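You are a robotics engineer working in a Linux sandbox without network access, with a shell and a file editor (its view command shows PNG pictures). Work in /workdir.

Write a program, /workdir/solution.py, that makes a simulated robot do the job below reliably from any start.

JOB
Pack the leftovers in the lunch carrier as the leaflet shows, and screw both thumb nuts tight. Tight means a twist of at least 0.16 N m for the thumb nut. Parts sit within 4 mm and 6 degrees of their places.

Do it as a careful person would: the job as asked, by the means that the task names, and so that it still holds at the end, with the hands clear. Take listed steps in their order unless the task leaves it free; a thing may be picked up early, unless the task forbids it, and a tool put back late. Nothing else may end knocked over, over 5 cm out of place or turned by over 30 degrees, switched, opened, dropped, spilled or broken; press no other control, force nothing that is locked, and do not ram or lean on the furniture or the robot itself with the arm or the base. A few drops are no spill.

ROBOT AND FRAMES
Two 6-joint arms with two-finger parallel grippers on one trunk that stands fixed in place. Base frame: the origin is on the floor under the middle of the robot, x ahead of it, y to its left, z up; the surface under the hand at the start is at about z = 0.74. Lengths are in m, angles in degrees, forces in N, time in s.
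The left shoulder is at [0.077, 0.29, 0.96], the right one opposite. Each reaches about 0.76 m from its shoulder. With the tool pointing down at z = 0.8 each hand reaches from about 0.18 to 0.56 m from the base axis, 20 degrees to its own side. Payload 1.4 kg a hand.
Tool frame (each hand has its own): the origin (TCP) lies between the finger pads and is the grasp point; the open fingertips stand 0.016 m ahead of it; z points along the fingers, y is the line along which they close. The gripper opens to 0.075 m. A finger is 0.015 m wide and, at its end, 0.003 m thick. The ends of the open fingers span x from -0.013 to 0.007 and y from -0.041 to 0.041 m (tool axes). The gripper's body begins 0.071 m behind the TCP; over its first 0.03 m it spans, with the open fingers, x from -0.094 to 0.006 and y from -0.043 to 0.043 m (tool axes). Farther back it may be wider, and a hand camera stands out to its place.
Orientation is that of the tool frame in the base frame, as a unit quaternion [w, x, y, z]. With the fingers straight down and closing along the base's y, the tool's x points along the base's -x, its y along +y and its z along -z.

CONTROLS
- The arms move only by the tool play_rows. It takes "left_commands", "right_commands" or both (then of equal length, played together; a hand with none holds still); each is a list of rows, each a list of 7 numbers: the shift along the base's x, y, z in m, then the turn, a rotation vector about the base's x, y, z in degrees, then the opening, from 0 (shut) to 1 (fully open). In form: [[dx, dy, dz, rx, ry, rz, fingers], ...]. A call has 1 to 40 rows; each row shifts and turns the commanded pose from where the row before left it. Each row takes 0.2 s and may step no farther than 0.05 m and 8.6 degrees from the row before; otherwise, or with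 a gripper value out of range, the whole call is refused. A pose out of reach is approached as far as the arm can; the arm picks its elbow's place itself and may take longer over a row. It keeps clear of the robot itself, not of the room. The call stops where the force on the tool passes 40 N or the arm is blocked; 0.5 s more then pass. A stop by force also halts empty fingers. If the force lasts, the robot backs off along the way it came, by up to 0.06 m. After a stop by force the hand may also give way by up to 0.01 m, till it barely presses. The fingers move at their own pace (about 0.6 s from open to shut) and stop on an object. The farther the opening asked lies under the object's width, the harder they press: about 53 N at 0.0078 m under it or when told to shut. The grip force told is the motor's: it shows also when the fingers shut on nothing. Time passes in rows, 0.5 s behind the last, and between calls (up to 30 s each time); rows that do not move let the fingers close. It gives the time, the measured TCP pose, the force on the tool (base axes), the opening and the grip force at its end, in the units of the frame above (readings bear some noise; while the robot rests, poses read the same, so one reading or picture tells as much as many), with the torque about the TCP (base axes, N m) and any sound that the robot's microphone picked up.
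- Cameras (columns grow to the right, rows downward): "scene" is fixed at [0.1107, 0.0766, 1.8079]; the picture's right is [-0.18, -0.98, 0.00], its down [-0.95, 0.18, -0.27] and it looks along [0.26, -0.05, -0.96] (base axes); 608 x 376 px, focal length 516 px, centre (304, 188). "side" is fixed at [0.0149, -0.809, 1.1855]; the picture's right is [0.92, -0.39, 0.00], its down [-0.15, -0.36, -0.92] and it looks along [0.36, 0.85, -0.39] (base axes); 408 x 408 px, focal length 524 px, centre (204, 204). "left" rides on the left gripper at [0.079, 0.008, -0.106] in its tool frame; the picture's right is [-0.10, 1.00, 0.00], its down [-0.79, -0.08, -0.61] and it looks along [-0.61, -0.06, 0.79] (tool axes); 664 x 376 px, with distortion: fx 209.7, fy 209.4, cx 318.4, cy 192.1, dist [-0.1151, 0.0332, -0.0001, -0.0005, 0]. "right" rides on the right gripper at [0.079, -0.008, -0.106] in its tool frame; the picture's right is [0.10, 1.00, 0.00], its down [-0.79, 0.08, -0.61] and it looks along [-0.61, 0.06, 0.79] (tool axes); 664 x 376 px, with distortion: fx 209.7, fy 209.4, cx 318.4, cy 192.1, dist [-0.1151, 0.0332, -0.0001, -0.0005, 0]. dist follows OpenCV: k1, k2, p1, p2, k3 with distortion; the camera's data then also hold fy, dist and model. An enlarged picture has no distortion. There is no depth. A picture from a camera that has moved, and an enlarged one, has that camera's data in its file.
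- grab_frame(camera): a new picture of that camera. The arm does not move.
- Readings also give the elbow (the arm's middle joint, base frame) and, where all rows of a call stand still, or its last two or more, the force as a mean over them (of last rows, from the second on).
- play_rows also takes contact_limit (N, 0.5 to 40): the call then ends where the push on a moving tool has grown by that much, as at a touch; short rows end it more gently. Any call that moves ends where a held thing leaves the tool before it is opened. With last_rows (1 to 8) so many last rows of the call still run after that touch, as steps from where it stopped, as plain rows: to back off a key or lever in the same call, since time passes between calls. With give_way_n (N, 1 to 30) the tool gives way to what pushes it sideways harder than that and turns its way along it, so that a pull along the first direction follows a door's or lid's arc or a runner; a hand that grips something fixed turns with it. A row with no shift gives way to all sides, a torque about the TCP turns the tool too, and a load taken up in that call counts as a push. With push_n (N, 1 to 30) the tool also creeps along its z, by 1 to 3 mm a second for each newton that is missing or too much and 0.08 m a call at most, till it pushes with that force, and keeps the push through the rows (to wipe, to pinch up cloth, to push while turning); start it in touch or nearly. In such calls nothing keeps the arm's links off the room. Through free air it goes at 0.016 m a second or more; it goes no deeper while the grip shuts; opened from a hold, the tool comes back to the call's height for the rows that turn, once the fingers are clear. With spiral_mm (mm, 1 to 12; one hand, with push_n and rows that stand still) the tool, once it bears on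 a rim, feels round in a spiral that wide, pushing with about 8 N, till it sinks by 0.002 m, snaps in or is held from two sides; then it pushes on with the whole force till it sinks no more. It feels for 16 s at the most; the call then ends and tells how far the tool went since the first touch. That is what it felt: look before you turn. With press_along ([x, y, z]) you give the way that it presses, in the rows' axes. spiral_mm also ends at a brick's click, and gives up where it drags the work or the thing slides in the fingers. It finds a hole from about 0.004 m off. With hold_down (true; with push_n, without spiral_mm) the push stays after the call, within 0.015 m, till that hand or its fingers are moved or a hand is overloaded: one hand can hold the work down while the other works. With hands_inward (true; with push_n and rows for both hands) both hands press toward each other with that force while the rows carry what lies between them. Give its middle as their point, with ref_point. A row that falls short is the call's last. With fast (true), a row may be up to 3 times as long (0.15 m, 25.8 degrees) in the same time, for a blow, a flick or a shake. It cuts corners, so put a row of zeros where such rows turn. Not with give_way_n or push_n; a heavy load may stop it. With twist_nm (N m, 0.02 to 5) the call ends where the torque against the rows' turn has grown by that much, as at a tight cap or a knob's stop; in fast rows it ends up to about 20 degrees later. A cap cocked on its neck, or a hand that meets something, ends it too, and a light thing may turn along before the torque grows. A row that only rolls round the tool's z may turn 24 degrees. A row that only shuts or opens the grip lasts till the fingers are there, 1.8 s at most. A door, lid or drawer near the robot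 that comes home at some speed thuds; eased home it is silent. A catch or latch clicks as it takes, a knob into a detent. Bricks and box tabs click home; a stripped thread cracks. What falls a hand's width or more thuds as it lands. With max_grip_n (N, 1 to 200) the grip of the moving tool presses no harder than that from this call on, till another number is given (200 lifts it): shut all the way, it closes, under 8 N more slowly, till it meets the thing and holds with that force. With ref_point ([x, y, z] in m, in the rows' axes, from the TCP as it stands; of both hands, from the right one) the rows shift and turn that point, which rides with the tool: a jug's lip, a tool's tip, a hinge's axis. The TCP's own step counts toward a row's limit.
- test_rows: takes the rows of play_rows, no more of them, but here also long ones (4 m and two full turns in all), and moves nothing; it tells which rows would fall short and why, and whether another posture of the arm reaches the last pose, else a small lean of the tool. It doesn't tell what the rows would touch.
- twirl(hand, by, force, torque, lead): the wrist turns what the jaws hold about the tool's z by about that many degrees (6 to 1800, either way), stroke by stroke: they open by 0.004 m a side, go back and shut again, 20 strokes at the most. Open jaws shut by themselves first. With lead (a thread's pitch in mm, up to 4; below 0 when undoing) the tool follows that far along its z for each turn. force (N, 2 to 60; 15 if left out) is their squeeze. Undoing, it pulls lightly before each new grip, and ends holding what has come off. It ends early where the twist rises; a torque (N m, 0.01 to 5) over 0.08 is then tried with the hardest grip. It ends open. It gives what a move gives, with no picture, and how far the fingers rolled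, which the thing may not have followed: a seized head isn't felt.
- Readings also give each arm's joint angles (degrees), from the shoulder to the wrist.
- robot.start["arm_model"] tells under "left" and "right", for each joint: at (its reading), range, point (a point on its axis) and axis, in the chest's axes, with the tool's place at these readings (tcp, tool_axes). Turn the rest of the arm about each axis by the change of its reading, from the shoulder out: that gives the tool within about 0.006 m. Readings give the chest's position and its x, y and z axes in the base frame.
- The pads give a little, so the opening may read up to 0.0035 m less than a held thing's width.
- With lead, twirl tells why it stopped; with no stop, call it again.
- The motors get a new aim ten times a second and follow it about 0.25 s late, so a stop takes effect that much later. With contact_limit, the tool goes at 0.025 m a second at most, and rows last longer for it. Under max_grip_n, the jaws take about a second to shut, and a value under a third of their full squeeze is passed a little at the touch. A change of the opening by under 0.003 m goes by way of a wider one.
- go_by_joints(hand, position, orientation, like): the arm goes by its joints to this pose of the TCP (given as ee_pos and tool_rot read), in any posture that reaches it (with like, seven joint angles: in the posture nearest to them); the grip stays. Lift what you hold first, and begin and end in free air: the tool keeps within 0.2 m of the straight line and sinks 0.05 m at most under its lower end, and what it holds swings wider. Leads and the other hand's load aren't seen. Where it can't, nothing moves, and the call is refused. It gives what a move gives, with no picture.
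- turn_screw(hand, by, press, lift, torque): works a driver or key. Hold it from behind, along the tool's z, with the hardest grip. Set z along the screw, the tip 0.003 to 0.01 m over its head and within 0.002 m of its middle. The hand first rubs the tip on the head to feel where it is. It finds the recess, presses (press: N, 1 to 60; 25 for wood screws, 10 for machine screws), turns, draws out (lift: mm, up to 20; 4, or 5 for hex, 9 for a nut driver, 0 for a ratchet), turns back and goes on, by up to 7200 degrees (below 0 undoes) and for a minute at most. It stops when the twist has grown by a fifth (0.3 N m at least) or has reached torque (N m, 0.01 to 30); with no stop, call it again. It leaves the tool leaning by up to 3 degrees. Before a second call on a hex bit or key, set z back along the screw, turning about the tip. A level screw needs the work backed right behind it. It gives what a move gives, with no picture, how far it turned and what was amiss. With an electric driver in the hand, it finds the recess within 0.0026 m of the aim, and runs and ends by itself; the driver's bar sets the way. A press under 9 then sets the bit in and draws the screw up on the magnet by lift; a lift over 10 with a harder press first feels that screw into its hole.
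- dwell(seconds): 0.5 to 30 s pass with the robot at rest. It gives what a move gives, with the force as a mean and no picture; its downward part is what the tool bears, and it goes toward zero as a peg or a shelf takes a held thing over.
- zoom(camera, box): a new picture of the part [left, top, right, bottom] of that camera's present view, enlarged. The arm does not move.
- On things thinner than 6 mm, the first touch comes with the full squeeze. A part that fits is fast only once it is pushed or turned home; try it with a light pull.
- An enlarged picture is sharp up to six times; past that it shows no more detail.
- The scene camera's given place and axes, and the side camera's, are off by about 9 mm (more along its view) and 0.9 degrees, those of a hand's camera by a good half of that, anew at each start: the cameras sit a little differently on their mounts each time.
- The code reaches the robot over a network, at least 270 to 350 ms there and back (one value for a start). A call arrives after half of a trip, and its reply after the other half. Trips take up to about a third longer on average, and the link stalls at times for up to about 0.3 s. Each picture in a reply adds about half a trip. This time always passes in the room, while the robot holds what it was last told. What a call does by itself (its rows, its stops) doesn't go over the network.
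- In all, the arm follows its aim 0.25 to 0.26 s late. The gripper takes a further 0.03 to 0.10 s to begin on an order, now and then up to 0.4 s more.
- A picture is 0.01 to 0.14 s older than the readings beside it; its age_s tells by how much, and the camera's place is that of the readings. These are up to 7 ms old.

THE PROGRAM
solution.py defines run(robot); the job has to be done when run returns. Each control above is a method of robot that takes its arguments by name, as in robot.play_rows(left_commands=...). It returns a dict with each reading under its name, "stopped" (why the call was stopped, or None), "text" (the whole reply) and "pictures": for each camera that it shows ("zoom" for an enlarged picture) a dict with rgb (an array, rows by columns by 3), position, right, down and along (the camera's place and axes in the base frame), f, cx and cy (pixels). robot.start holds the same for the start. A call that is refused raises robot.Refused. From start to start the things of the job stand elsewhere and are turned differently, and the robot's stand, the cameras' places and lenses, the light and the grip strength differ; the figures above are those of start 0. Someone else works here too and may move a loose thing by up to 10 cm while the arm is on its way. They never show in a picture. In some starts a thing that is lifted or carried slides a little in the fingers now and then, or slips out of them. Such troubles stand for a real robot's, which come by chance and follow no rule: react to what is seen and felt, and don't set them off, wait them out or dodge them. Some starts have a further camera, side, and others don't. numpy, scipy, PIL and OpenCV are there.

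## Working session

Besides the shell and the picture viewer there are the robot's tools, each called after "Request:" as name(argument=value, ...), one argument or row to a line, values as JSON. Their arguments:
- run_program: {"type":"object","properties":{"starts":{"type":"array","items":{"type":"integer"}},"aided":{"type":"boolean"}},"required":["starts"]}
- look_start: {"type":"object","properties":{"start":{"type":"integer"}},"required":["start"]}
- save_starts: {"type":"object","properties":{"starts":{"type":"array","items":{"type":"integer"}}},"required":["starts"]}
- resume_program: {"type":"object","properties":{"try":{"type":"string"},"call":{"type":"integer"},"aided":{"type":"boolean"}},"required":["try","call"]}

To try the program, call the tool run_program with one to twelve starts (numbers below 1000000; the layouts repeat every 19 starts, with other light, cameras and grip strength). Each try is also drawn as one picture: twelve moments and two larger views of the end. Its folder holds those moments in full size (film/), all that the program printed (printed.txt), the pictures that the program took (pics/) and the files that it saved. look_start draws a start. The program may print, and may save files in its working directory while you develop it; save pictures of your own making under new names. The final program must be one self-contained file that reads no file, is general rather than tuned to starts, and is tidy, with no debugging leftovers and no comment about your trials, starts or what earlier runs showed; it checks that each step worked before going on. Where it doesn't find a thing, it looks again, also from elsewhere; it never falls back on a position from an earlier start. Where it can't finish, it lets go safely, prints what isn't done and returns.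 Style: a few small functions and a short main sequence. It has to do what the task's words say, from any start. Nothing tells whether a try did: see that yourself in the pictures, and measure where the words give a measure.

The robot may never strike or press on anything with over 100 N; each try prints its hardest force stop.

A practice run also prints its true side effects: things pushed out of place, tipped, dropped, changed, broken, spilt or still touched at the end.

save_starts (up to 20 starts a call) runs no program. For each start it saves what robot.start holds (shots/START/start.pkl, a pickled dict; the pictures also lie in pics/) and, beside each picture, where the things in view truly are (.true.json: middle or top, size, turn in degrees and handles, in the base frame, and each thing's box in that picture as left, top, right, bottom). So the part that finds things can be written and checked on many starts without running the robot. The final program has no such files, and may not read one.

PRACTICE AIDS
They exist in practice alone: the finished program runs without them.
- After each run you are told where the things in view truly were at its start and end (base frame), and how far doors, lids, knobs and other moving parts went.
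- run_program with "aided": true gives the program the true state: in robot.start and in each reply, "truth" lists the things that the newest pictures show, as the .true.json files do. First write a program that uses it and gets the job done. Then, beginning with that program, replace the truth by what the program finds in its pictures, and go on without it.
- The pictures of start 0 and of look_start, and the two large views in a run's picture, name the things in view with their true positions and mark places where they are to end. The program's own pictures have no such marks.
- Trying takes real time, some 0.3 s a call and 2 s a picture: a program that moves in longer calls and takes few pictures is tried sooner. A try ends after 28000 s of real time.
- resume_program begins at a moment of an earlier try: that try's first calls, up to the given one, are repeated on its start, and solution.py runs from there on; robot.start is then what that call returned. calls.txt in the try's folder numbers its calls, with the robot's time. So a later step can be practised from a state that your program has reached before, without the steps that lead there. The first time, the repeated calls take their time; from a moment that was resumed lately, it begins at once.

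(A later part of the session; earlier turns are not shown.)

View /workdir/tmp/a.png

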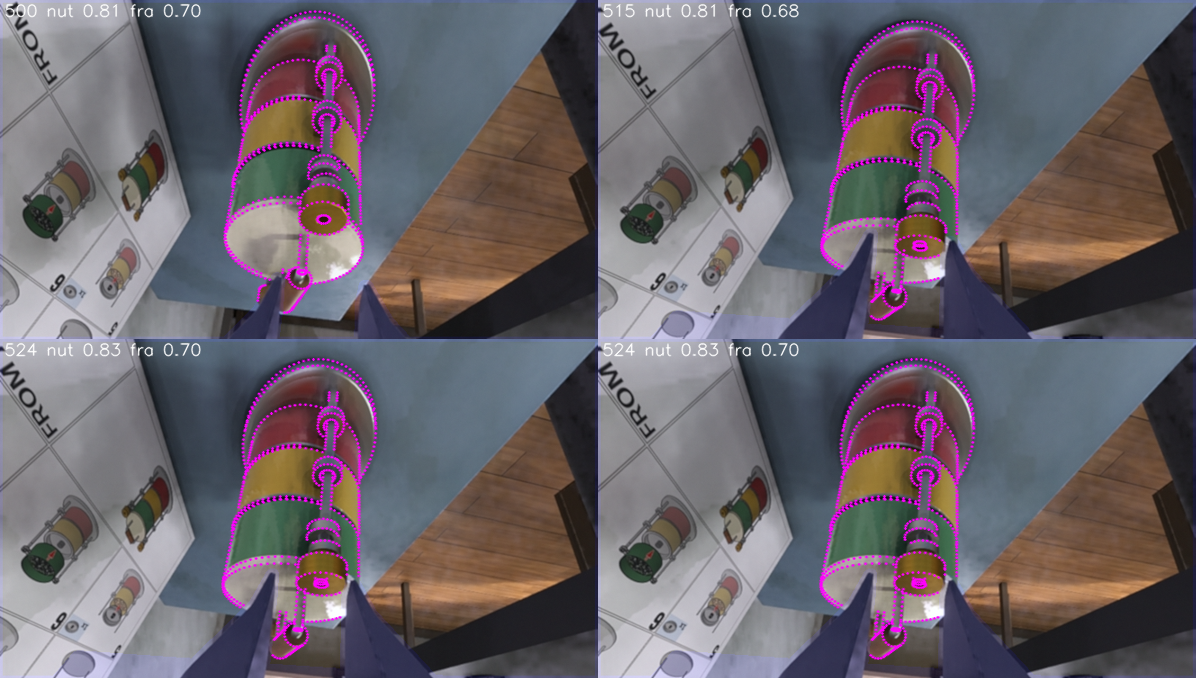

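```bash
cd /workdir/src; ls -la; cat build.sh; wc -l *.py; cat f_job.py g_main.py
```

```text
total 152
drwxr-xr-x 5 agent agent  4096 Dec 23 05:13 .
drwxr-xr-x 9 agent agent  4096 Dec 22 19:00 ..
-rw-r--r-- 1 agent agent  7302 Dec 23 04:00 a_geo.py
-rw-r--r-- 1 agent agent 10567 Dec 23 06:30 b_see.py
-rwxr-xr-x 1 agent agent   244 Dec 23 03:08 build.sh
-rw-r--r-- 1 agent agent 11528 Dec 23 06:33 c_arm.py
-rw-r--r-- 1 agent agent  7776 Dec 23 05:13 d_find.py
-rw-r--r-- 1 agent agent  4082 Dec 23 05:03 e_plan.py
-rw-r--r-- 1 agent agent 18830 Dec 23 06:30 f_job.py
-rw-r--r-- 1 agent agent   664 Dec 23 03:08 g_main.py
-rwxr-xr-x 1 agent agent   127 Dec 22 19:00 mk.sh
drwxr-xr-x 2 agent agent  4096 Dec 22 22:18 old1
drwxr-xr-x 2 agent agent  4096 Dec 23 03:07 old2
drwxr-xr-x 2 agent agent  4096 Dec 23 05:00 old3
-rw-r--r-- 1 agent agent    31 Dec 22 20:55 x0.py
-rw-r--r-- 1 agent agent   707 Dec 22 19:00 x1.py
-rw-r--r-- 1 agent agent   822 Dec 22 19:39 x2.py
-rw-r--r-- 1 agent agent  1877 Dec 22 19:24 x3.py
-rw-r--r-- 1 agent agent  2785 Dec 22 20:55 x4.py
-rw-r--r-- 1 agent agent   585 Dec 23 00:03 x5.py
-rw-r--r-- 1 agent agent  1070 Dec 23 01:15 x6.py
-rw-r--r-- 1 agent agent  1120 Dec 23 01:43 x7.py
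-rw-r--r-- 1 agent agent  2510 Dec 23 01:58 x8.py
-rw-r--r-- 1 agent agent   757 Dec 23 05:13 x9.py
-rw-r--r-- 1 agent agent  5554 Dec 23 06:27 z_dev.py
-rw-r--r-- 1 agent agent   552 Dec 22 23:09 z_resume.py
-rw-r--r-- 1 agent agent  1817 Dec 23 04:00 z_wrap.py
#!/bin/bash
# dev build; ./build.sh final gives the plain program
cd /workdir/src; core="a_geo.py b_see.py c_arm.py d_find.py e_plan.py f_job.py g_main.py"
if [ "$1" = final ]; then ./mk.sh $core; else ./mk.sh $core z_dev.py z_wrap.py "$@"; fi
  175 a_geo.py
  203 b_see.py
  236 c_arm.py
  143 d_find.py
   82 e_plan.py
  371 f_job.py
   12 g_main.py
    1 x0.py
   13 x1.py
   16 x2.py
   22 x3.py
   42 x4.py
   16 x5.py
   27 x6.py
   27 x7.py
   57 x8.py
   17 x9.py
   82 z_dev.py
   11 z_resume.py
   24 z_wrap.py
 1577 total


# The job.

# The leaflet's order, and the height of each part's seat over the foot of the frame.
STACK = [(RED, 0.0095), (LID, 0.0415), (YELLOW, 0.055), (LID, 0.087), (GREEN, 0.1005), (COVER, 0.1443)]
THREAD_START, PITCH, SNUG, TIGHT = 0.155, 0.001, 0.0018, 0.16
# Where a hand camera looks round from: y, heading and lean.
VIEWS = (0.24, -10, 10), (0.1, -80, 20), (0.38, 30, 10), (0.05, -30, 0)
# How far a body may have moved since it was last seen, likely and at the worst, and the least match that counts.
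RESTING = spread([0.5, 0.5, 0], [0, 0, 0.3]), spread([6, 6, 0], [0, 0, 4]), 0.4
LYING = spread([3, 3, 0.2], [0.1, 0.1, 3]), spread([8, 8, 1], [1, 1, 8]), 0.5
HELD = spread(1, 1), spread(5, 6), 0.38
RELEASED = spread(2, 2), spread(6, 6), 0.45
ON_ROD = spread([0.1, 0.1, 0.7], 0.1), spread([0.3, 0.3, 3], 1), 0.52


class Job(World):
    def __init__(self, robot):
        super().__init__()
        self.robot = robot
        self.arms = [Arm(self, robot, hand) for hand in ('left', 'right')]
        self.scene = Camera(self, robot, 'scene')
        kinds = RED, YELLOW, GREEN, COVER, LID, LID, FRAME, NUT, NUT
        self.bodies = [Node(self, None, UNSEEN, ON_TABLE, kind) for kind in kinds]
        self.frame, self.leaflet, self.table = self.bodies[6], UNSEEN[:3, 3], None
        self.homes, self.seats, self.packed, self.fallen = {}, {}, [], []
        self.random, self.waver = np.random.default_rng(0), 0

    def carrier(self):
        return [self.frame] + [body for body in self.bodies if body.parent is self.frame]

    def room(self, points):
        """How far the points stay from the leaflet and from the robot's trunk."""
        x, y, z = (points - self.leaflet).T
        leaflet = np.max([0.23 * z - x, np.abs(y) - 0.21, z - 0.3], axis=0) - 0.006
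        return min(leaflet.min(), np.maximum(points[:, 0] - 0.18, points[:, 2] - 0.85).min())

    def make_way(self, arm=None):
        for other in self.arms:
            if other is not arm:
                other.park()

    def track(self, picture, bodies, doubts):
        """Whether the bodies are seen, when the first has moved a little or else somewhat more."""
        for level, least in enumerate((0.6, doubts[2] - self.waver / 8)):
            bodies[0].forget(1, doubts[level])
            if bodies[0].parent is self.frame:
                self.frame.forget(1, RESTING[level])
            if self.observe(picture, bodies, least=least) >= least:
                return True
        return False

    def find_carrier(self, pictures):
        """Whether the partly packed frame is seen, where it was or elsewhere."""
        before = self.frame.pose()
        if self.track(pictures[1], self.carrier(), RESTING):
            return True
        found = not locate(self, pictures, [self.frame])
        if found and self.frame.pose()[:, 0] @ before[:, 0] < 0:
            self.frame.attach(None, self.frame.pose() @ spin(np.pi), spread([4, 4, 0.2], [0.1, 0.1, 3]))
        return found

    def survey(self):
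        """Finds what lies on the table: from above, and what is missing then with the hand cameras."""
        self.make_way()
        pictures = [self.scene.shoot(box([0.25, 0.64], [y - 0.22, y + 0.22], [TABLE])) for y in (-0.3, 0.03, 0.36)]
        loose = [body for body in self.bodies if not body.parent]
        if len(self.carrier()) > 1 and self.find_carrier(pictures):
            loose.remove(self.frame)
        missing = locate(self, pictures, loose)
        for arm in self.arms:
            for y, heading, lean in VIEWS:
                if missing or arm.finger_views < 2:
                    arm.move(arm.nearest(grip_at([0.36, arm.side * y, CLEAR], arm.side * heading, lean)))
                    missing = self.look_round(arm, missing)
            arm.park()
            if not arm.finger_views:
                raise Trouble(f'the {arm.hand} fingers are not to be seen')
        if self.frame in missing:
            raise Trouble('the frame is not to be seen')
        if self.table is None:
            points = np.vstack([extent(body) for body in self.bodies if body not in missing])[:, :2]
            self.leaflet, self.table = find_leaflet(self.scene.shoot(), self.frame.pose()), (points.min(0), points.max(0))

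    def look_round(self, arm, missing):
        """Learns the errors of the arm from the bodies that its camera shows, and seeks the missing ones."""
        if arm.finger_views < 2:
            arm.find_fingers()
        picture, eye = arm.shoot(), arm.camera.pose()[:3, 3]
        known = [body for body in self.bodies if body not in missing]
        for body in sorted(known, key=lambda b: -len(self.visible(b, picture)) / norm(b.pose()[:3, 3] - eye)):
            self.observe(picture, [body], least=0.45)
        return locate(self, [picture], missing)

    def see(self, arm, body, doubts, with_carrier=False):
        """Looks at the body with the hand camera, and at the carrier if the body is on it or about to be."""
        if body is arm.load and not arm.holds(body):
            raise Trouble(f'the {body} slipped')
        others = [b for b in self.carrier() if b is not body and (with_carrier or body.parent is self.frame)]
        picture = arm.shoot([body] + others)
        if not self.track(picture, [body], doubts):
            raise Trouble(f'the {body} is not where it was')
        if body.parent is self.frame:
            self.observe(picture, others, least=0.45)
        elif others and not self.track(picture, others, RESTING):
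            raise Trouble('the frame is not where it was')

    def approach(self, arm, body, grip, doubts):
        """Brings the open fingers round the body."""
        self.make_way(arm)
        arm.opening = body.kind.opening
        arm.travel(raised(body.pose() @ grip, HOVER))
        for height, within in ((HOVER, 0.006), (0.024, 0.002)):
            arm.settle(raised(body.pose() @ grip, height), within, 0.15)
            self.see(arm, body, doubts)
        arm.move(body.pose() @ grip, 0.03, quiver=True)

    def pick(self, arm, body, grip):
        self.approach(arm, body, grip, HELD if body.parent else LYING)
        arm.grip(0)
        if not arm.holds(body):
            raise Trouble(f'the fingers missed the {body}')
        if not body.parent:
            self.homes[body] = body.pose()
        body.attach(arm.tool, inv(arm.tool.pose()) @ body.pose(), spread(3, 5))
        arm.load = body
        arm.move(raised(arm.tool.pose(), 0.03), 0.05)
        self.see(arm, body, HELD)

    def carry(self, arm, body, goal):
        """Takes the held body over everything else to a stop above the goal."""
        tool = goal @ inv(body.offset())
        top = max(extent(other)[:, 2].max() for other in self.bodies if other is not body)
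        arm.travel(tool, tool[2, 3] - goal[2, 3] + top + 0.018)

    def set_down(self, arm, body, goal, parent=None):
        arm.move(raised(goal, -0.002) @ inv(body.offset()), 0.025, quiver=True, borne=False)
        arm.grip(body.kind.opening)
        arm.load = None
        body.attach(parent, inv(parent.pose()) @ goal if parent else goal, spread(0, 0))
        arm.move(arm.nearest(raised(arm.tool.pose(), HOVER)), 0.08)
        self.see(arm, body, RELEASED)

    def put_on_table(self, arm, body, goal):
        self.carry(arm, body, goal)
        arm.settle(raised(goal, 0.015) @ inv(body.offset()), 0.004, 0.12)
        self.see(arm, body, HELD)
        self.set_down(arm, body, goal)

    def shift(self, body, places):
        """Moves the body to the first of the places that a hand can take it to; tells whether there was one."""
        ways = ways_to_take(self.arms, body)
        for place in itertools.islice(places, 25):
            if plan := choose(ways, body, place, 0.05):
                arm, grip, turn = plan
                self.pick(arm, body, grip)
                self.put_on_table(arm, body, place @ turn)
                return True
        return False

    def free_places(self, body, carrier_place, near):
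        """Places on the table that are clear of the other bodies and of the carrier's, the nearest to a pose first."""
        others = [b for b in self.bodies if b is not body]
        carrier = Node(World(), None, carrier_place, spread(0, 0), FRAME)
        size = body.solids[0].radius[0]
        spots = box(*(np.arange(low + size, high - size, 0.015) for low, high in zip(*self.table)), [TABLE])
        for spot in sorted(spots, key=lambda spot: norm(spot - near[:3, 3])):
            place = pose(spot, [0, 0, yaw_of(near)])
            if gap(body.kind, place, others + [carrier]) > berth(body) + 0.003 and self.room(spot[None]) > size + 0.03:
                yield place

    def in_the_way(self, place):
        return [body for body in self.bodies if body is not self.frame and gap(FRAME, place, [body]) < berth(body)]

    def fetch_frame(self):
        """Brings the empty frame to where both arms work well, unless it stands there."""
        if len(self.carrier()) > 1 or comfort(self.arms, self.frame.pose()) > 20 * DEG:
            return
        front, back = self.table[0][0] + 0.05, self.leaflet[0] - 0.085
        spots = box(np.arange(front, back, 0.01), np.arange(-0.04, 0.061, 0.01), [TABLE])
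        places = [T for T in (pose(spot, [0, 0, -np.pi / 2]) for spot in spots) if comfort(self.arms, T) > 26 * DEG]
        places.sort(key=lambda T: len(self.in_the_way(T)) + norm((T - self.frame.pose())[:2, 3]) - comfort(self.arms, T) / 2)
        for place in places:
            blocking = self.in_the_way(place)
            if all(next(self.free_places(body, place, body.pose()), None) is not None for body in blocking):
                cleared = all(self.shift(body, self.free_places(body, place, body.pose())) for body in blocking)
                if cleared and self.shift(self.frame, [place]):
                    return
        raise Trouble('there is no room for the frame')

    def miss(self, body, seat):
        """How far the body is off a seat in the frame: sideways (tilt and turn count too) and in height."""
        error = inv(self.frame.pose() @ seat) @ body.pose()
        return norm(error[:2, 3]) + 0.05 * norm(turn_of(error)[:2 if body.kind.round else 3]), error[2, 3]

    def align(self, arm, body, seat, within):
        for _ in range(4):
            arm.settle(self.frame.pose() @ seat @ inv(body.offset()), within)
            self.see(arm, body, HELD, with_carrier=True)
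            if self.miss(body, seat)[0] < within:
                return

    def lower(self, arm, body, seat, lead=(0, 0, 0)):
        """Lowers the held body toward a seat, aiming off it by the lead, and tells whether it got there."""
        error = arm.move(self.frame.pose() @ pose(lead) @ seat @ inv(body.offset()), 0.025, quiver=True)
        self.see(arm, body, HELD, with_carrier=True)
        aside, high = self.miss(body, seat)
        arrived = aside < 0.006 and high < (0.003 if lead[2] else 0.006)
        if arrived and not any(lead):
            arm.learn(0.3 * error)
        return arrived

    def enter(self, arm, body, seat):
        """Gets the held body onto its rods, or a lid into its tier, and gives its height over the seat.

        Where it lands on an edge, it is lifted again and aimed against the way it slid."""
        mouth = LID_PLUG if body.kind is LID else ROD_TOP - seat[2, 3] - body.kind.ears
        height, lead = max(mouth - 0.014, 0), np.zeros(2)
        for _ in range(6):
            self.align(arm, body, pose([*lead, mouth + 0.007]) @ seat, 0.0015)
            if self.lower(arm, body, raised(seat, height), [*lead, 0 if height else -0.004]):
                return height
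            slide = (inv(self.frame.pose()) @ body.pose() - seat)[:2, 3]
            lead += self.random.normal(0, 0.0005, 2) - 0.0013 * slide / norm(slide)
            arm.move(raised(arm.tool.pose(), 0.016), 0.03)
        raise Trouble(f'the {body} does not go in')

    def next_part(self, kind, seat):
        parts = [body for body in self.bodies if body.kind is kind and body not in self.packed and body.pose()[2, 3] > 0]
        if not parts:
            raise Trouble(f'the {kind.name} is not to be seen')
        return min(parts, key=lambda body: norm((body.pose() - self.frame.pose() @ seat)[:3, 3]))

    def make_room(self, body):
        """Moves the nearest neighbour of the body away from it."""
        others = [b for b in self.bodies if b is not body and b not in self.carrier()]
        for other in sorted(others, key=lambda b: gap(body.kind, body.pose(), [b]))[:1]:
            places = self.free_places(other, self.frame.pose(), other.pose())
            self.shift(other, (place for place in places if gap(other.kind, place, [body]) > 0.07))

    def plan(self, body, seat):
        """An arm, grip and turn that take the body to the seat. If none does so with ease, it goes by way of the table."""
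        def best(slack):
            return choose(ways_to_take(self.arms, body), body, self.frame.pose() @ seat, slack)

        if not ways_to_take(self.arms, body):
            self.make_room(body)
        if not best(0.15):
            self.shift(body, self.free_places(body, self.frame.pose(), pose([-0.12, 0, 0]) @ self.frame.pose() @ seat))
        if plan := best(1):
            return plan
        raise Trouble(f'no hand can take the {body} to the frame')

    def bring(self, body, seat):
        arm, grip, turn = self.plan(body, seat)
        self.pick(arm, body, grip)
        seat = self.seats[body] = seat @ turn
        above = raised(seat, ABOVE_RODS - seat[2, 3])
        self.carry(arm, body, self.frame.pose() @ above)
        self.align(arm, body, above, 0.003)
        height = self.enter(arm, body, seat)
        while height > 0.005:
            height = max(height - 0.055, 0.005)
            if not self.lower(arm, body, raised(seat, height)):
                raise Trouble(f'the {body} sticks on the rods')
        self.set_down(arm, body, self.frame.pose() @ seat, self.frame)

    def sits(self, body):
        aside, high = self.miss(body, self.seats.get(body, UNSEEN))
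        return aside < 0.005 and -0.007 < high < 0.003

    def pack(self, kind, seat):
        """Takes a part of this kind to its seat in the frame."""
        self.fetch_frame()
        body = self.next_part(kind, seat)
        if not self.sits(body):
            self.bring(body, seat)
        if not self.sits(body):
            raise Trouble(f'the {body} does not sit right')
        body.attach(self.frame, seat, spread([0.2, 0.2, 1], 0.2) if kind is NUT else spread(0.8, [0.4, 0.4, 0.8]))
        self.packed.append(body)

    def play_of(self, nut):
        """The gap between the nut and the cover's ear."""
        cover = next(body for body in self.packed if body.kind is COVER)
        return (inv(cover.pose()) @ nut.pose())[2, 3] - 0.0052

    def strain(self, arm, nut, room):
        """Turns the held nut on in small steps; tells whether it bears well over the asked twist."""
        grip, twists = inv(nut.pose()) @ arm.tool.pose(), []
        for angle in np.arange(0, min(room, 24), 1.2):
            arm.swing([nut.pose() @ spin(-a * DEG) @ grip for a in (angle, angle + 1.2)], 0, rest=8, max_grip_n=200)
            twists.append(arm.twist - np.median(arm.idle_twists or [0.15]))
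            if twists[-1] > 2.6 * TIGHT or sum(twist > 1.8 * TIGHT for twist in twists) == 4:
                return True
        return False

    def stroke(self, arm, nut, grips):
        """Turns the nut by up to a quarter turn and goes back; tells whether it is tight."""
        def reached():
            return min(range(2, len(grips)), key=lambda i: norm(nut.pose() @ grips[i] - arm.tool.pose()))

        loose = self.play_of(nut) > 0.0005
        tools = [raised(nut.pose() @ grip, -0.001) for grip in grips[::1 + loose]]
        free = arm.swing(tools, 0, max_grip_n=35, twist_nm=2 * TIGHT)
        if not arm.holds(nut):
            raise Trouble('the fingers missed the nut')
        if free and loose:
            arm.idle_twists.append(arm.twist)
        tight = not free and self.strain(arm, nut, 90 - STEP * reached())
        nut.local = raised(nut.local, -PITCH * STEP * reached() / 360)
        arm.swing([nut.pose() @ grip for grip in grips[reached() // 2 * 2::-2]], NUT.opening)
        arm.learn(0.5 * (arm.reach(nut.pose() @ grips[0]) - arm.links.q))
        if not free:
            self.frame.forget(1, spread([3, 3, 0], [0, 0, 4]))
            self.see(arm, nut, ON_ROD)
        return tight

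    def screw(self, number, play=-1):
        """Turns a nut till it is tight, or has no more than this play."""
        nut = [body for body in self.packed if body.kind is NUT][number]
        arm, grips = choose_stroke(self.arms, nut)
        self.approach(arm, nut, grips[0], ON_ROD)
        for count in range(1, 81):
            if self.play_of(nut) < play or self.stroke(arm, nut, grips):
                break
            if count % 4 == 0:
                self.see(arm, nut, ON_ROD)
        else:
            raise Trouble('the nut does not get tight')
        self.see(arm, nut, ON_ROD)
        arm.move(arm.nearest(raised(arm.tool.pose(), HOVER)), 0.08)
        if self.play_of(nut) > max(play, 0) + 0.002:
            raise Trouble('the nut is not down on the cover')

    def put_back(self, arm, body):
        """Leaves the held body on its seat if it is there, or else where it was taken from."""
        if self.sits(body):
            return self.set_down(arm, body, self.frame.pose() @ self.seats[body], self.frame)
        self.carry(arm, body, self.homes[body])
        arm.settle(raised(self.homes[body], 0.015) @ inv(body.offset()), 0.004, 0.12)
        self.set_down(arm, body, self.homes[body])

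    def let_go(self):
        """Puts down what a hand still holds, and takes the hands away."""
        for arm in self.arms:
            for _ in range(3):
                if arm.load and arm.holds(arm.load):
                    with suppress(Trouble):
                        self.put_back(arm, arm.load)
            if arm.load:
                arm.load.attach(None, arm.load.pose(), ON_TABLE)
                self.fallen.append(arm.load)
                arm.load = None
            if arm.opening == 0:
                arm.grip(min(arm.width + 0.018, 0.075))
        self.make_way()

    def attempt(self, step, *arguments):
        """Does a step; after a trouble it lets go, looks at everything anew and tries again, with ever more varied grips."""
        for tries, self.waver in enumerate((0, 0, 0.2, 0.4, 0.5, 0.6, 0.6)):
            try:
                if tries:
                    self.let_go()
                    self.survey()
                step(*arguments)
                return True
            except (Trouble, self.robot.Refused) as trouble:
                print('Trouble:', trouble)
        return False
def run(robot):
    job = Job(robot)
    steps = [('finding the parts', job.survey)]
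    steps += [(f'packing the {kind.name}', job.pack, kind, pose([0, 0, height])) for kind, height in STACK]
    steps += [('putting on a nut', job.pack, NUT, pose([x, 0, THREAD_START])) for x in (-ROD_X, ROD_X)]
    steps += [('running nut 1 down', job.screw, 0, SNUG)]
    steps += [(f'tightening nut {number + 1}', job.screw, number) for number in (1, 0, 1)]
    while steps and job.attempt(*steps[0][1:]):
        del steps[0]
    with suppress(Trouble, robot.Refused):
        job.let_go()
    print('Not done: ' + ', '.join(step[0] for step in steps) if steps else 'Done.')
```

```bash
cd /workdir/src; cat a_geo.py b_see.py
```

```text
"""Packs a three-tier lunch carrier and screws its two thumb nuts tight.

The outlines of the parts are fitted to the camera pictures. Each part is taken to its seat under the eye of the
hand camera, and the nuts are turned stroke by stroke till they bear the twist."""
import copy
import itertools
from contextlib import suppress
from dataclasses import dataclass, replace

import cv2
import numpy as np
from numpy.linalg import inv, norm
from scipy.ndimage import maximum_filter
from scipy.signal import fftconvolve
from scipy.spatial.transform import Rotation

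DEG = np.pi / 180
TABLE = 0.74
ROD_X, ROD_TOP, ABOVE_RODS, LID_PLUG = 0.06, 0.163, 0.178, 0.012


class Trouble(Exception):
    """A step did not work."""


# Poses are 4 x 4 matrices.

def pose(place=(0, 0, 0), turn=(0, 0, 0)):
    T = np.eye(4)
    T[:3, :3] = cv2.Rodrigues(np.array(turn, float))[0]
    T[:3, 3] = place
    return T


def turn_of(T):
    return Rotation.from_matrix(T[:3, :3]).as_rotvec()


def yaw_of(T):
    return np.arctan2(T[1, 0], T[0, 0])


def spin(yaw):
    return pose(turn=[0, 0, yaw])


def raised(T, height):
    return pose([0, 0, height]) @ T


def apply(T, points):
    return np.asarray(points, float) @ T[:3, :3].T + T[:3, 3]


def adjoint(T):
    R = T[:3, :3]
    return np.block([[R, np.cross(T[:3, 3], R.T).T], [np.zeros((3, 3)), R]])


def box(xs, ys, zs):
    return np.array(list(itertools.product(xs, ys, zs)))


def grip_at(place, heading, lean):
    """The tool pose with the fingertips at this place, pointing down and leaning toward the heading (degrees)."""
    return pose(place, [0, 0, heading * DEG]) @ pose(turn=[0, np.pi - lean * DEG, 0]) @ pose([0.001, 0, -0.009])


def spread(shift, turn):
    """Standard deviations of a pose, from millimetres and degrees."""
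    return np.r_[np.ones(3) * shift / 1000, np.ones(3) * turn * DEG]


# The parts are made of cylinders, with the foot at z = 0 and the ears along x.

class Cylinder:
    """A round or oval solid; rings are further edges on its top."""

    def __init__(self, radius, low, high, at=pose(), rings=(), foot=True):
        self.radius, self.low, self.high, self.at = np.ones(2) * radius, low, high, at
        circles = [(self.radius, high)] + [(self.radius, low)] * foot + [(np.ones(2) * r, high) for r in rings]
        self.circles = [self.circle(r, z) for r, z in circles]

    @staticmethod
    def circle(r, z):
        a = np.linspace(0, 2 * np.pi, int(14 + 1300 * r[0]), endpoint=False)
        return np.c_[r[0] * np.cos(a), r[1] * np.sin(a), z + 0 * a]

    def moved(self, T):
        other = copy.copy(self)
        other.at = T @ self.at
        return other

    def outline(self, eye):
        """Points of the edges as seen from the eye, and beside each a second one along its edge."""
        points = list(self.circles)
        along = [np.roll(c, 1, 0) - np.roll(c, -1, 0) for c in points]
        x, y = apply(inv(self.at), eye)[:2] / self.radius
        if np.hypot(x, y) > 1.02 and self.high - self.low > 0.009:
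            for a in np.arctan2(y, x) + np.arccos(1 / np.hypot(x, y)) * np.array([-1, 1]):
                z = np.arange(self.low + 0.002, self.high - 0.001, 0.003)
                points.append(np.c_[np.tile(self.radius * [np.cos(a), np.sin(a)], (len(z), 1)), z])
                along.append(np.tile([0, 0, 0.003], (len(z), 1)))
        points = np.vstack(points)
        return apply(self.at, np.stack([points, points + 0.02 * np.vstack(along)], 1))

    def hides(self, points, eye, grow):
        """Which of the points it hides from the eye, when grown by this much."""
        p = apply(inv(self.at), points)
        d = apply(inv(self.at), eye) - p + 1e-9
        q, v = p[:, :2] / (self.radius + grow), d[:, :2] / (self.radius + grow)
        a, b = (v * v).sum(1), (q * v).sum(1)
        root = np.sqrt(np.maximum(b * b - a * ((q * q).sum(1) - 1), 0))
        t = np.sort([(self.low - grow - p[:, 2]) / d[:, 2], (self.high + grow - p[:, 2]) / d[:, 2]], axis=0)
        return np.maximum((-b - root) / a, t[0]).clip(0) < np.minimum((-b + root) / a, t[1]).clip(None, 1)

    def distance(self, points):
        p = apply(inv(self.at), points)
        side = (norm(p[:, :2] / self.radius, axis=1) - 1) * self.radius.min()
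        end = np.maximum(p[:, 2] - self.high, self.low - p[:, 2])
        return np.where(end > 0, np.hypot(side.clip(0), end), side)


def pair(*size, x=ROD_X, **more):
    return [Cylinder(*size, pose([side * x, 0, 0]), **more) for side in (-1, 1)]


@dataclass(eq=False)
class Kind:
    name: str
    solids: list        # seen from above, a part is known by the top rim of the first one
    grips: list         # tool poses in the part's frame, the most wanted first
    opening: float      # of the fingers on their way to the part
    width: float        # of the fingers when they hold it
    mass: float
    hues: tuple = None
    round: bool = False
    ears: float = 0     # height of their underside
    match: float = 0.45  # the least that counts as a sighting


def tier(name, hues):
    solids = [Cylinder(0.048, 0.0007, 0.044, rings=[0.0458])] + pair(0.0087, 0.029, 0.035, rings=[0.0046])
    grips = [grip_at([0, y, 0.036], 0, lean) for lean in (20, 30, 10, 40) for y in (-0.047, 0.047)]
    return Kind(name, solids, grips, 0.022, 0.004, 0.3, hues, ears=0.029)


RED, YELLOW, GREEN = tier('red tier', (-35, 22)), tier('yellow tier', (26, 75)), tier('green tier', (85, 175))
FRAME = Kind('frame', [Cylinder((0.073, 0.056), 0, 0.0075)] + pair(0.0029, 0.008, 0.162, foot=False),
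             [grip_at([-ROD_X, 0, 0.112], heading, lean) for lean in (20, 30) for heading in (80, -80, 60, -60)],
             0.045, 0.0056, 0.87, match=0.35)
LID = Kind('lid', [Cylinder(0.048, 0.012, 0.014, rings=[0.041]), Cylinder(0.044, 0, 0.012),
                   Cylinder(0.0085, 0.012, 0.0139, foot=False)],
           [grip_at([0, 0, 0.012], 0, lean) for lean in (10, 20, 30, 0, 40)], 0.04, 0.0164, 0.06, round=True)
COVER = Kind('cover', [Cylinder(0.048, 0, 0.0045), Cylinder(0.0074, -0.02, 0.02, pose([0, 0, 0.0363], [0, np.pi / 2, 0]))]
             + pair(0.0087, 0, 0.0055, rings=[0.0045]) + pair(0.0024, 0.0045, 0.034, x=0.023, foot=False),
             [grip_at([0, 0, 0.029], 0, lean) for lean in (10, 20, 30, 0, 40)], 0.04, 0.014, 0.1)
NUT = Kind('nut', [Cylinder(0.0127, 0.005, 0.016, rings=[0.0032])],
           [grip_at([0, 0, 0.0115 + lean / 25000], 0, lean) for lean in (0, 10, 20, 30, 40)],
           0.038, 0.024, 0.03, (20, 65), round=True, match=0.6)

# Corners of a finger in the tool frame, y counted outward from its pad, and its convex pieces.
FINGER = np.array([[0.0066, 0, 0.0145], [0.0066, 0.0025, 0.0145], [0.0066, 0.0073, -0.0122],
                   [0.0066, 0.0214, -0.0458], [-0.0057, 0, 0.0145], [-0.0353, 0.001, -0.02],
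                   [-0.095, 0, -0.055], [0.0066, 0, -0.06], [0.0066, 0.027, -0.06], [-0.0057, 0.0025, 0.0145]])
FINGER_PIECES = [0, 1, 2, 4, 5, 7], [2, 3], [2, 3, 5, 6, 7, 8]


def fingers(width):
    return [(FINGER + [0, width / 2, 0]) * [1, side, 1] for side in (-1, 1)]


def finger_outline(width):
    t = np.linspace(0.05, 0.95, 12)[:, None, None] + np.array([[0], [0.01]])
    return np.vstack([f[a] + t * (f[b] - f[a]) for f in fingers(width) for a, b in ((1, 2), (2, 3), (0, 4), (4, 5))])


# Seeing: one Kalman filter holds the poses of the parts and the errors of the arms and cameras.

def edge_field(image, blur):
    """Edges as complex numbers: the size is the contrast, the angle twice that of the gradient."""
    smooth = cv2.GaussianBlur(image, (0, 0), blur)
    g = (cv2.Sobel(smooth, -1, 1, 0) + 1j * cv2.Sobel(smooth, -1, 0, 1)) * (max(blur, 1) / 8)
    field = (g * g).sum(2)
    return (field / np.sqrt(np.abs(field) + 1e-9)).astype(np.complex64)


def soften(contrast):
    return contrast / (np.abs(contrast) + 0.04)


def sample(image, pixels):
    return cv2.remap(image, pixels.astype(np.float32), None, cv2.INTER_LINEAR)


class Picture:
    def __init__(self, data, camera):
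        self.rgb, self.camera = data['rgb'], camera
        self.size = np.array(self.rgb.shape[1::-1])
        self.focal = np.array([data['f'], data.get('fy', data['f'])])
        self.centre = np.array([data['cx'], data['cy']]) - 0.5
        self.lens = data.get('dist', (0, 0))
        self.log = np.log(self.rgb.astype(np.float32) + 25)
        self.clear = np.pad(np.ones(self.size[::-1] - 6, np.uint8), 3)
        edges = edge_field(self.log, 0.8)
        self.fields = {0: np.dstack([edges.real, edges.imag])}

    def project(self, points, view=None):
        p = apply(inv(self.camera.pose() if view is None else view), points)
        u = p[..., :2] / np.maximum(p[..., 2:], 1e-3)
        r = np.minimum((u * u).sum(-1, keepdims=True), 4)
        return u * (1 + self.lens[0] * r + self.lens[1] * r * r) * self.focal + self.centre

    def shows(self, pixels):
        x, y = np.moveaxis(np.clip(pixels, 0, self.size - 1).astype(int), -1, 0)
        return self.clear[y, x] > 0

    def contrast(self, pixels, normals, blur=0):
        """Strength of the edges across the normals (one for each row of pixels); with a blur, their share nearby."""
        if blur not in self.fields:
            softened = self.fields[0] / (norm(self.fields[0], axis=2)[..., None] + 0.04)
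            self.fields[blur] = cv2.GaussianBlur(softened, (0, 0), blur)
        field, twice = sample(self.fields[blur], pixels), (normals @ [1, 1j])[:, None] ** 2
        return field[..., 0] * twice.real + field[..., 1] * twice.imag

    def nearest_edges(self, pixels, normals, reach):
        """For each pixel the offset of the likeliest edge along its normal, and a weight."""
        steps = np.linspace(-2.5, 2.5, int(np.clip(10 * reach, 15, 61)) | 1) * reach
        e = self.contrast(pixels[:, None] + steps[:, None] * normals[:, None], normals).clip(0)
        before, here, after = e[:, :-2], e[:, 1:-1], e[:, 2:]
        bend = np.minimum(before - 2 * here + after, -1e-9)
        offsets = steps[1:-1] + (steps[1] - steps[0]) * np.clip((before - after) / bend / 2, -1, 1)
        weights = ((here >= before) & (here > after)) * soften(here) * np.exp(-0.5 * (offsets / reach) ** 2)
        return (offsets * weights ** 3).sum(1) / ((weights ** 3).sum(1) + 1e-12), weights.max(1)


class Node:
    """A pose on a parent's, with six errors in the filter."""

    def __init__(self, world, parent, local, doubt, kind=None):
        self.world, self.kind, self.solids = world, kind, kind.solids if kind else []
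        self.slot = slice(len(world.x), len(world.x) + 6)
        world.x, world.P = np.pad(world.x, (0, 6)), np.pad(world.P, (0, 6))
        self.attach(parent, local, doubt)

    def __str__(self):
        return self.kind.name

    def attach(self, parent, local, doubt):
        self.parent, self.local = parent, local
        self.forget(0, doubt)

    def forget(self, keep, doubt):
        """Keeps only a share of what is known about the errors, and adds new doubt."""
        self.world.x[self.slot] *= keep
        self.world.P[self.slot] *= keep
        self.world.P[:, self.slot] *= keep
        self.world.P[self.slot, self.slot] += np.diag(doubt ** 2)

    def offset(self):
        x = self.world.x[self.slot]
        return self.local @ pose(x[:3], x[3:])

    def pose(self):
        return self.parent.pose() @ self.offset() if self.parent else self.offset()

    def twists(self):
        return adjoint(self.pose())

    def jacobian(self):
        J = self.parent.jacobian() if self.parent else np.zeros((6, len(self.world.x)))
        J[:, self.slot] = self.twists()
        return J


class World:
    def __init__(self):
        self.x, self.P, self.bodies = np.zeros(0), np.zeros((0, 0)), []

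    def visible(self, body, picture, among=None):
        """The part of the body's outline that the picture shows, in the body's frame."""
        T, eye = body.pose(), picture.camera.pose()[:3, 3]
        edges = np.vstack([solid.outline(apply(inv(T), eye)) for solid in body.solids])
        edges = edges[picture.shows(picture.project(apply(T, edges[:, 0])))]
        for other in [body] + [b for b in (self.bodies if among is None else among) if b is not body]:
            grow, sink = (-0.0002, 0) if other is body else (0.0005, 0.004)
            back = inv(raised(other.pose(), -sink))
            for solid in other.solids:
                edges = edges[~solid.hides(apply(back @ T, edges[:, 0]), apply(back, eye), grow)]
        return edges

    def linearise(self, picture, outlines):
        """Pixels and normals of the outlines, how the errors move the pixels, and the pixels per metre."""
        view, sway, parts = picture.camera.pose(), picture.camera.jacobian(), []
        for body, edges in outlines.items():
            points = apply(body.pose(), edges)
            pixels, ahead = np.moveaxis(picture.project(points, view), 1, 0)
            normals = (ahead - pixels)[:, ::-1] * [1, -1] / (norm(ahead - pixels, axis=1)[:, None] + 1e-12)
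            slope = (picture.project(points[:, :1] + 1e-5 * np.eye(3), view) - pixels[:, None]).swapaxes(1, 2) / 1e-5
            J = np.dstack([slope, np.cross(points[:, :1], slope)]) @ (body.jacobian() - sway)
            parts.append((pixels, normals, J, norm(slope[:, 0], axis=1)))
        return [np.concatenate(column) for column in zip(*parts)]

    def guesses(self, picture, outlines, within, finest):
        """A few states that bring the outlines near edges, bred from random ones on ever sharper pictures."""
        pixels, normals, J, scale = self.linearise(picture, outlines)
        few = slice(None, None, len(pixels) // 150 + 1)
        pixels, normals, J = pixels[few], normals[few], J[few]
        variances, axes = np.linalg.eigh(self.P)
        root = axes * np.sqrt(variances.clip(1e-12))
        sway = (J @ root).reshape(-1, len(root))
        squares, ways = (a[..., :-7:-1] for a in np.linalg.eigh(sway.T @ sway / len(pixels)))
        ways = root @ ways * np.minimum(within * np.median(scale) / np.sqrt(np.abs(squares) + 1e-12), 1)
        moves = J @ ways
        sizes = np.sqrt((moves ** 2).sum(1).mean(0)) + 1e-9
        random = np.random.default_rng(0)
        z = random.normal(0, 1.4, (1500, 6))
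        for blur in np.geomspace(max(sizes[0] / 2, 1.5 * finest), 1.5 * finest, 6):
            score = picture.contrast(pixels[:, None] + (moves @ z.T).swapaxes(1, 2), normals, np.ceil(blur)).mean(0)
            best = z[np.argsort(0.004 * (z * z).sum(1) * np.abs(score).max() - score)[:60]]
            z = best.repeat(12, 0) + random.normal(0, 1, (720, 6)) * np.minimum(0.8 * blur / sizes, 0.7)
        kept = [np.zeros(6)]
        for guess in best:
            if min(norm((guess - other) * sizes) for other in kept) > 2.5 * finest:
                kept.append(guess)
        return [self.x + ways @ guess for guess in kept[:4]]

    def refine(self, picture, outlines, prior, finest):
        """Draws the outlines onto the nearest edges; gives the match, the state and its covariance."""
        for reach in np.array([3, 3, 2.5, 2, 2, 1.5, 1.5, 1, 1, 1]) * finest:
            pixels, normals, J, _ = self.linearise(picture, outlines)
            J = (J * normals[..., None]).sum(1)
            offsets, weights = picture.nearest_edges(pixels, normals, reach)
            pull = J.T * (weights / reach) ** 2 / 4
            P = np.linalg.solve(np.eye(len(prior)) + self.P @ pull @ J, self.P)
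            self.x = prior + P @ pull @ (offsets + J @ (self.x - prior))
        near = pixels[:, None] + finest * np.array([[-0.5], [0], [0.5]]) * normals[:, None]
        match = soften(picture.contrast(near, normals).max(1)).mean()
        surprise = (self.x - prior) @ np.linalg.solve(self.P + 1e-12 * np.eye(len(P)), self.x - prior)
        return match - 0.002 * surprise, self.x, (P + P.T) / 2

    def fit(self, picture, outlines, least=0.3, within=0.02):
        """Fits the outlines to the picture, keeps the result if it matches well, and gives the match (0 to 1)."""
        if sum(map(len, outlines.values())) < 15:
            return 0
        prior, results = self.x, []
        finest = max(0.0003 * np.median(self.linearise(picture, outlines)[3]), 0.8)
        for self.x in self.guesses(picture, outlines, within, finest):
            results.append(self.refine(picture, outlines, prior, finest))
        match, x, P = max(results, key=lambda result: result[0])
        self.x, self.P = (x, P) if match >= least else (prior, self.P)
        return match

    def observe(self, picture, bodies, among=None, **options):
        return self.fit(picture, {body: self.visible(body, picture, among) for body in bodies}, **options)


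class Camera(Node):
    def __init__(self, world, robot, name, tool=None):
        data = robot.start['pictures'][name]
        view = pose(data['position'])
        view[:3, :3] = Rotation.from_matrix(np.c_[data['right'], data['down'], data['along']]).as_matrix()
        if tool:
            super().__init__(world, tool, inv(tool.pose()) @ view, spread(4, 0.4))
        else:
            super().__init__(world, None, view, spread([6, 6, 10], 0.6))
        self.robot, self.name, self.whole = robot, name, Picture(data, self)

    def shoot(self, points=None):
        """A new picture, enlarged to what it has to show."""
        if points is None:
            return Picture(self.robot.grab_frame(camera=self.name)['pictures'][self.name], self)
        size = self.whole.size
        pixels = np.clip(self.whole.project(points).reshape(-1, 2), 0, size)
        half = size * np.clip((np.ptp(pixels, axis=0) / size).max() + 0.05, 0.25, 0.998) / 2
        middle = np.clip((pixels.min(0) + pixels.max(0)) / 2, half + 0.1, size - half - 0.1)
        box = np.r_[middle - half, middle + half].tolist()
        return Picture(self.robot.zoom(camera=self.name, box=box)['pictures']['zoom'], self)
```

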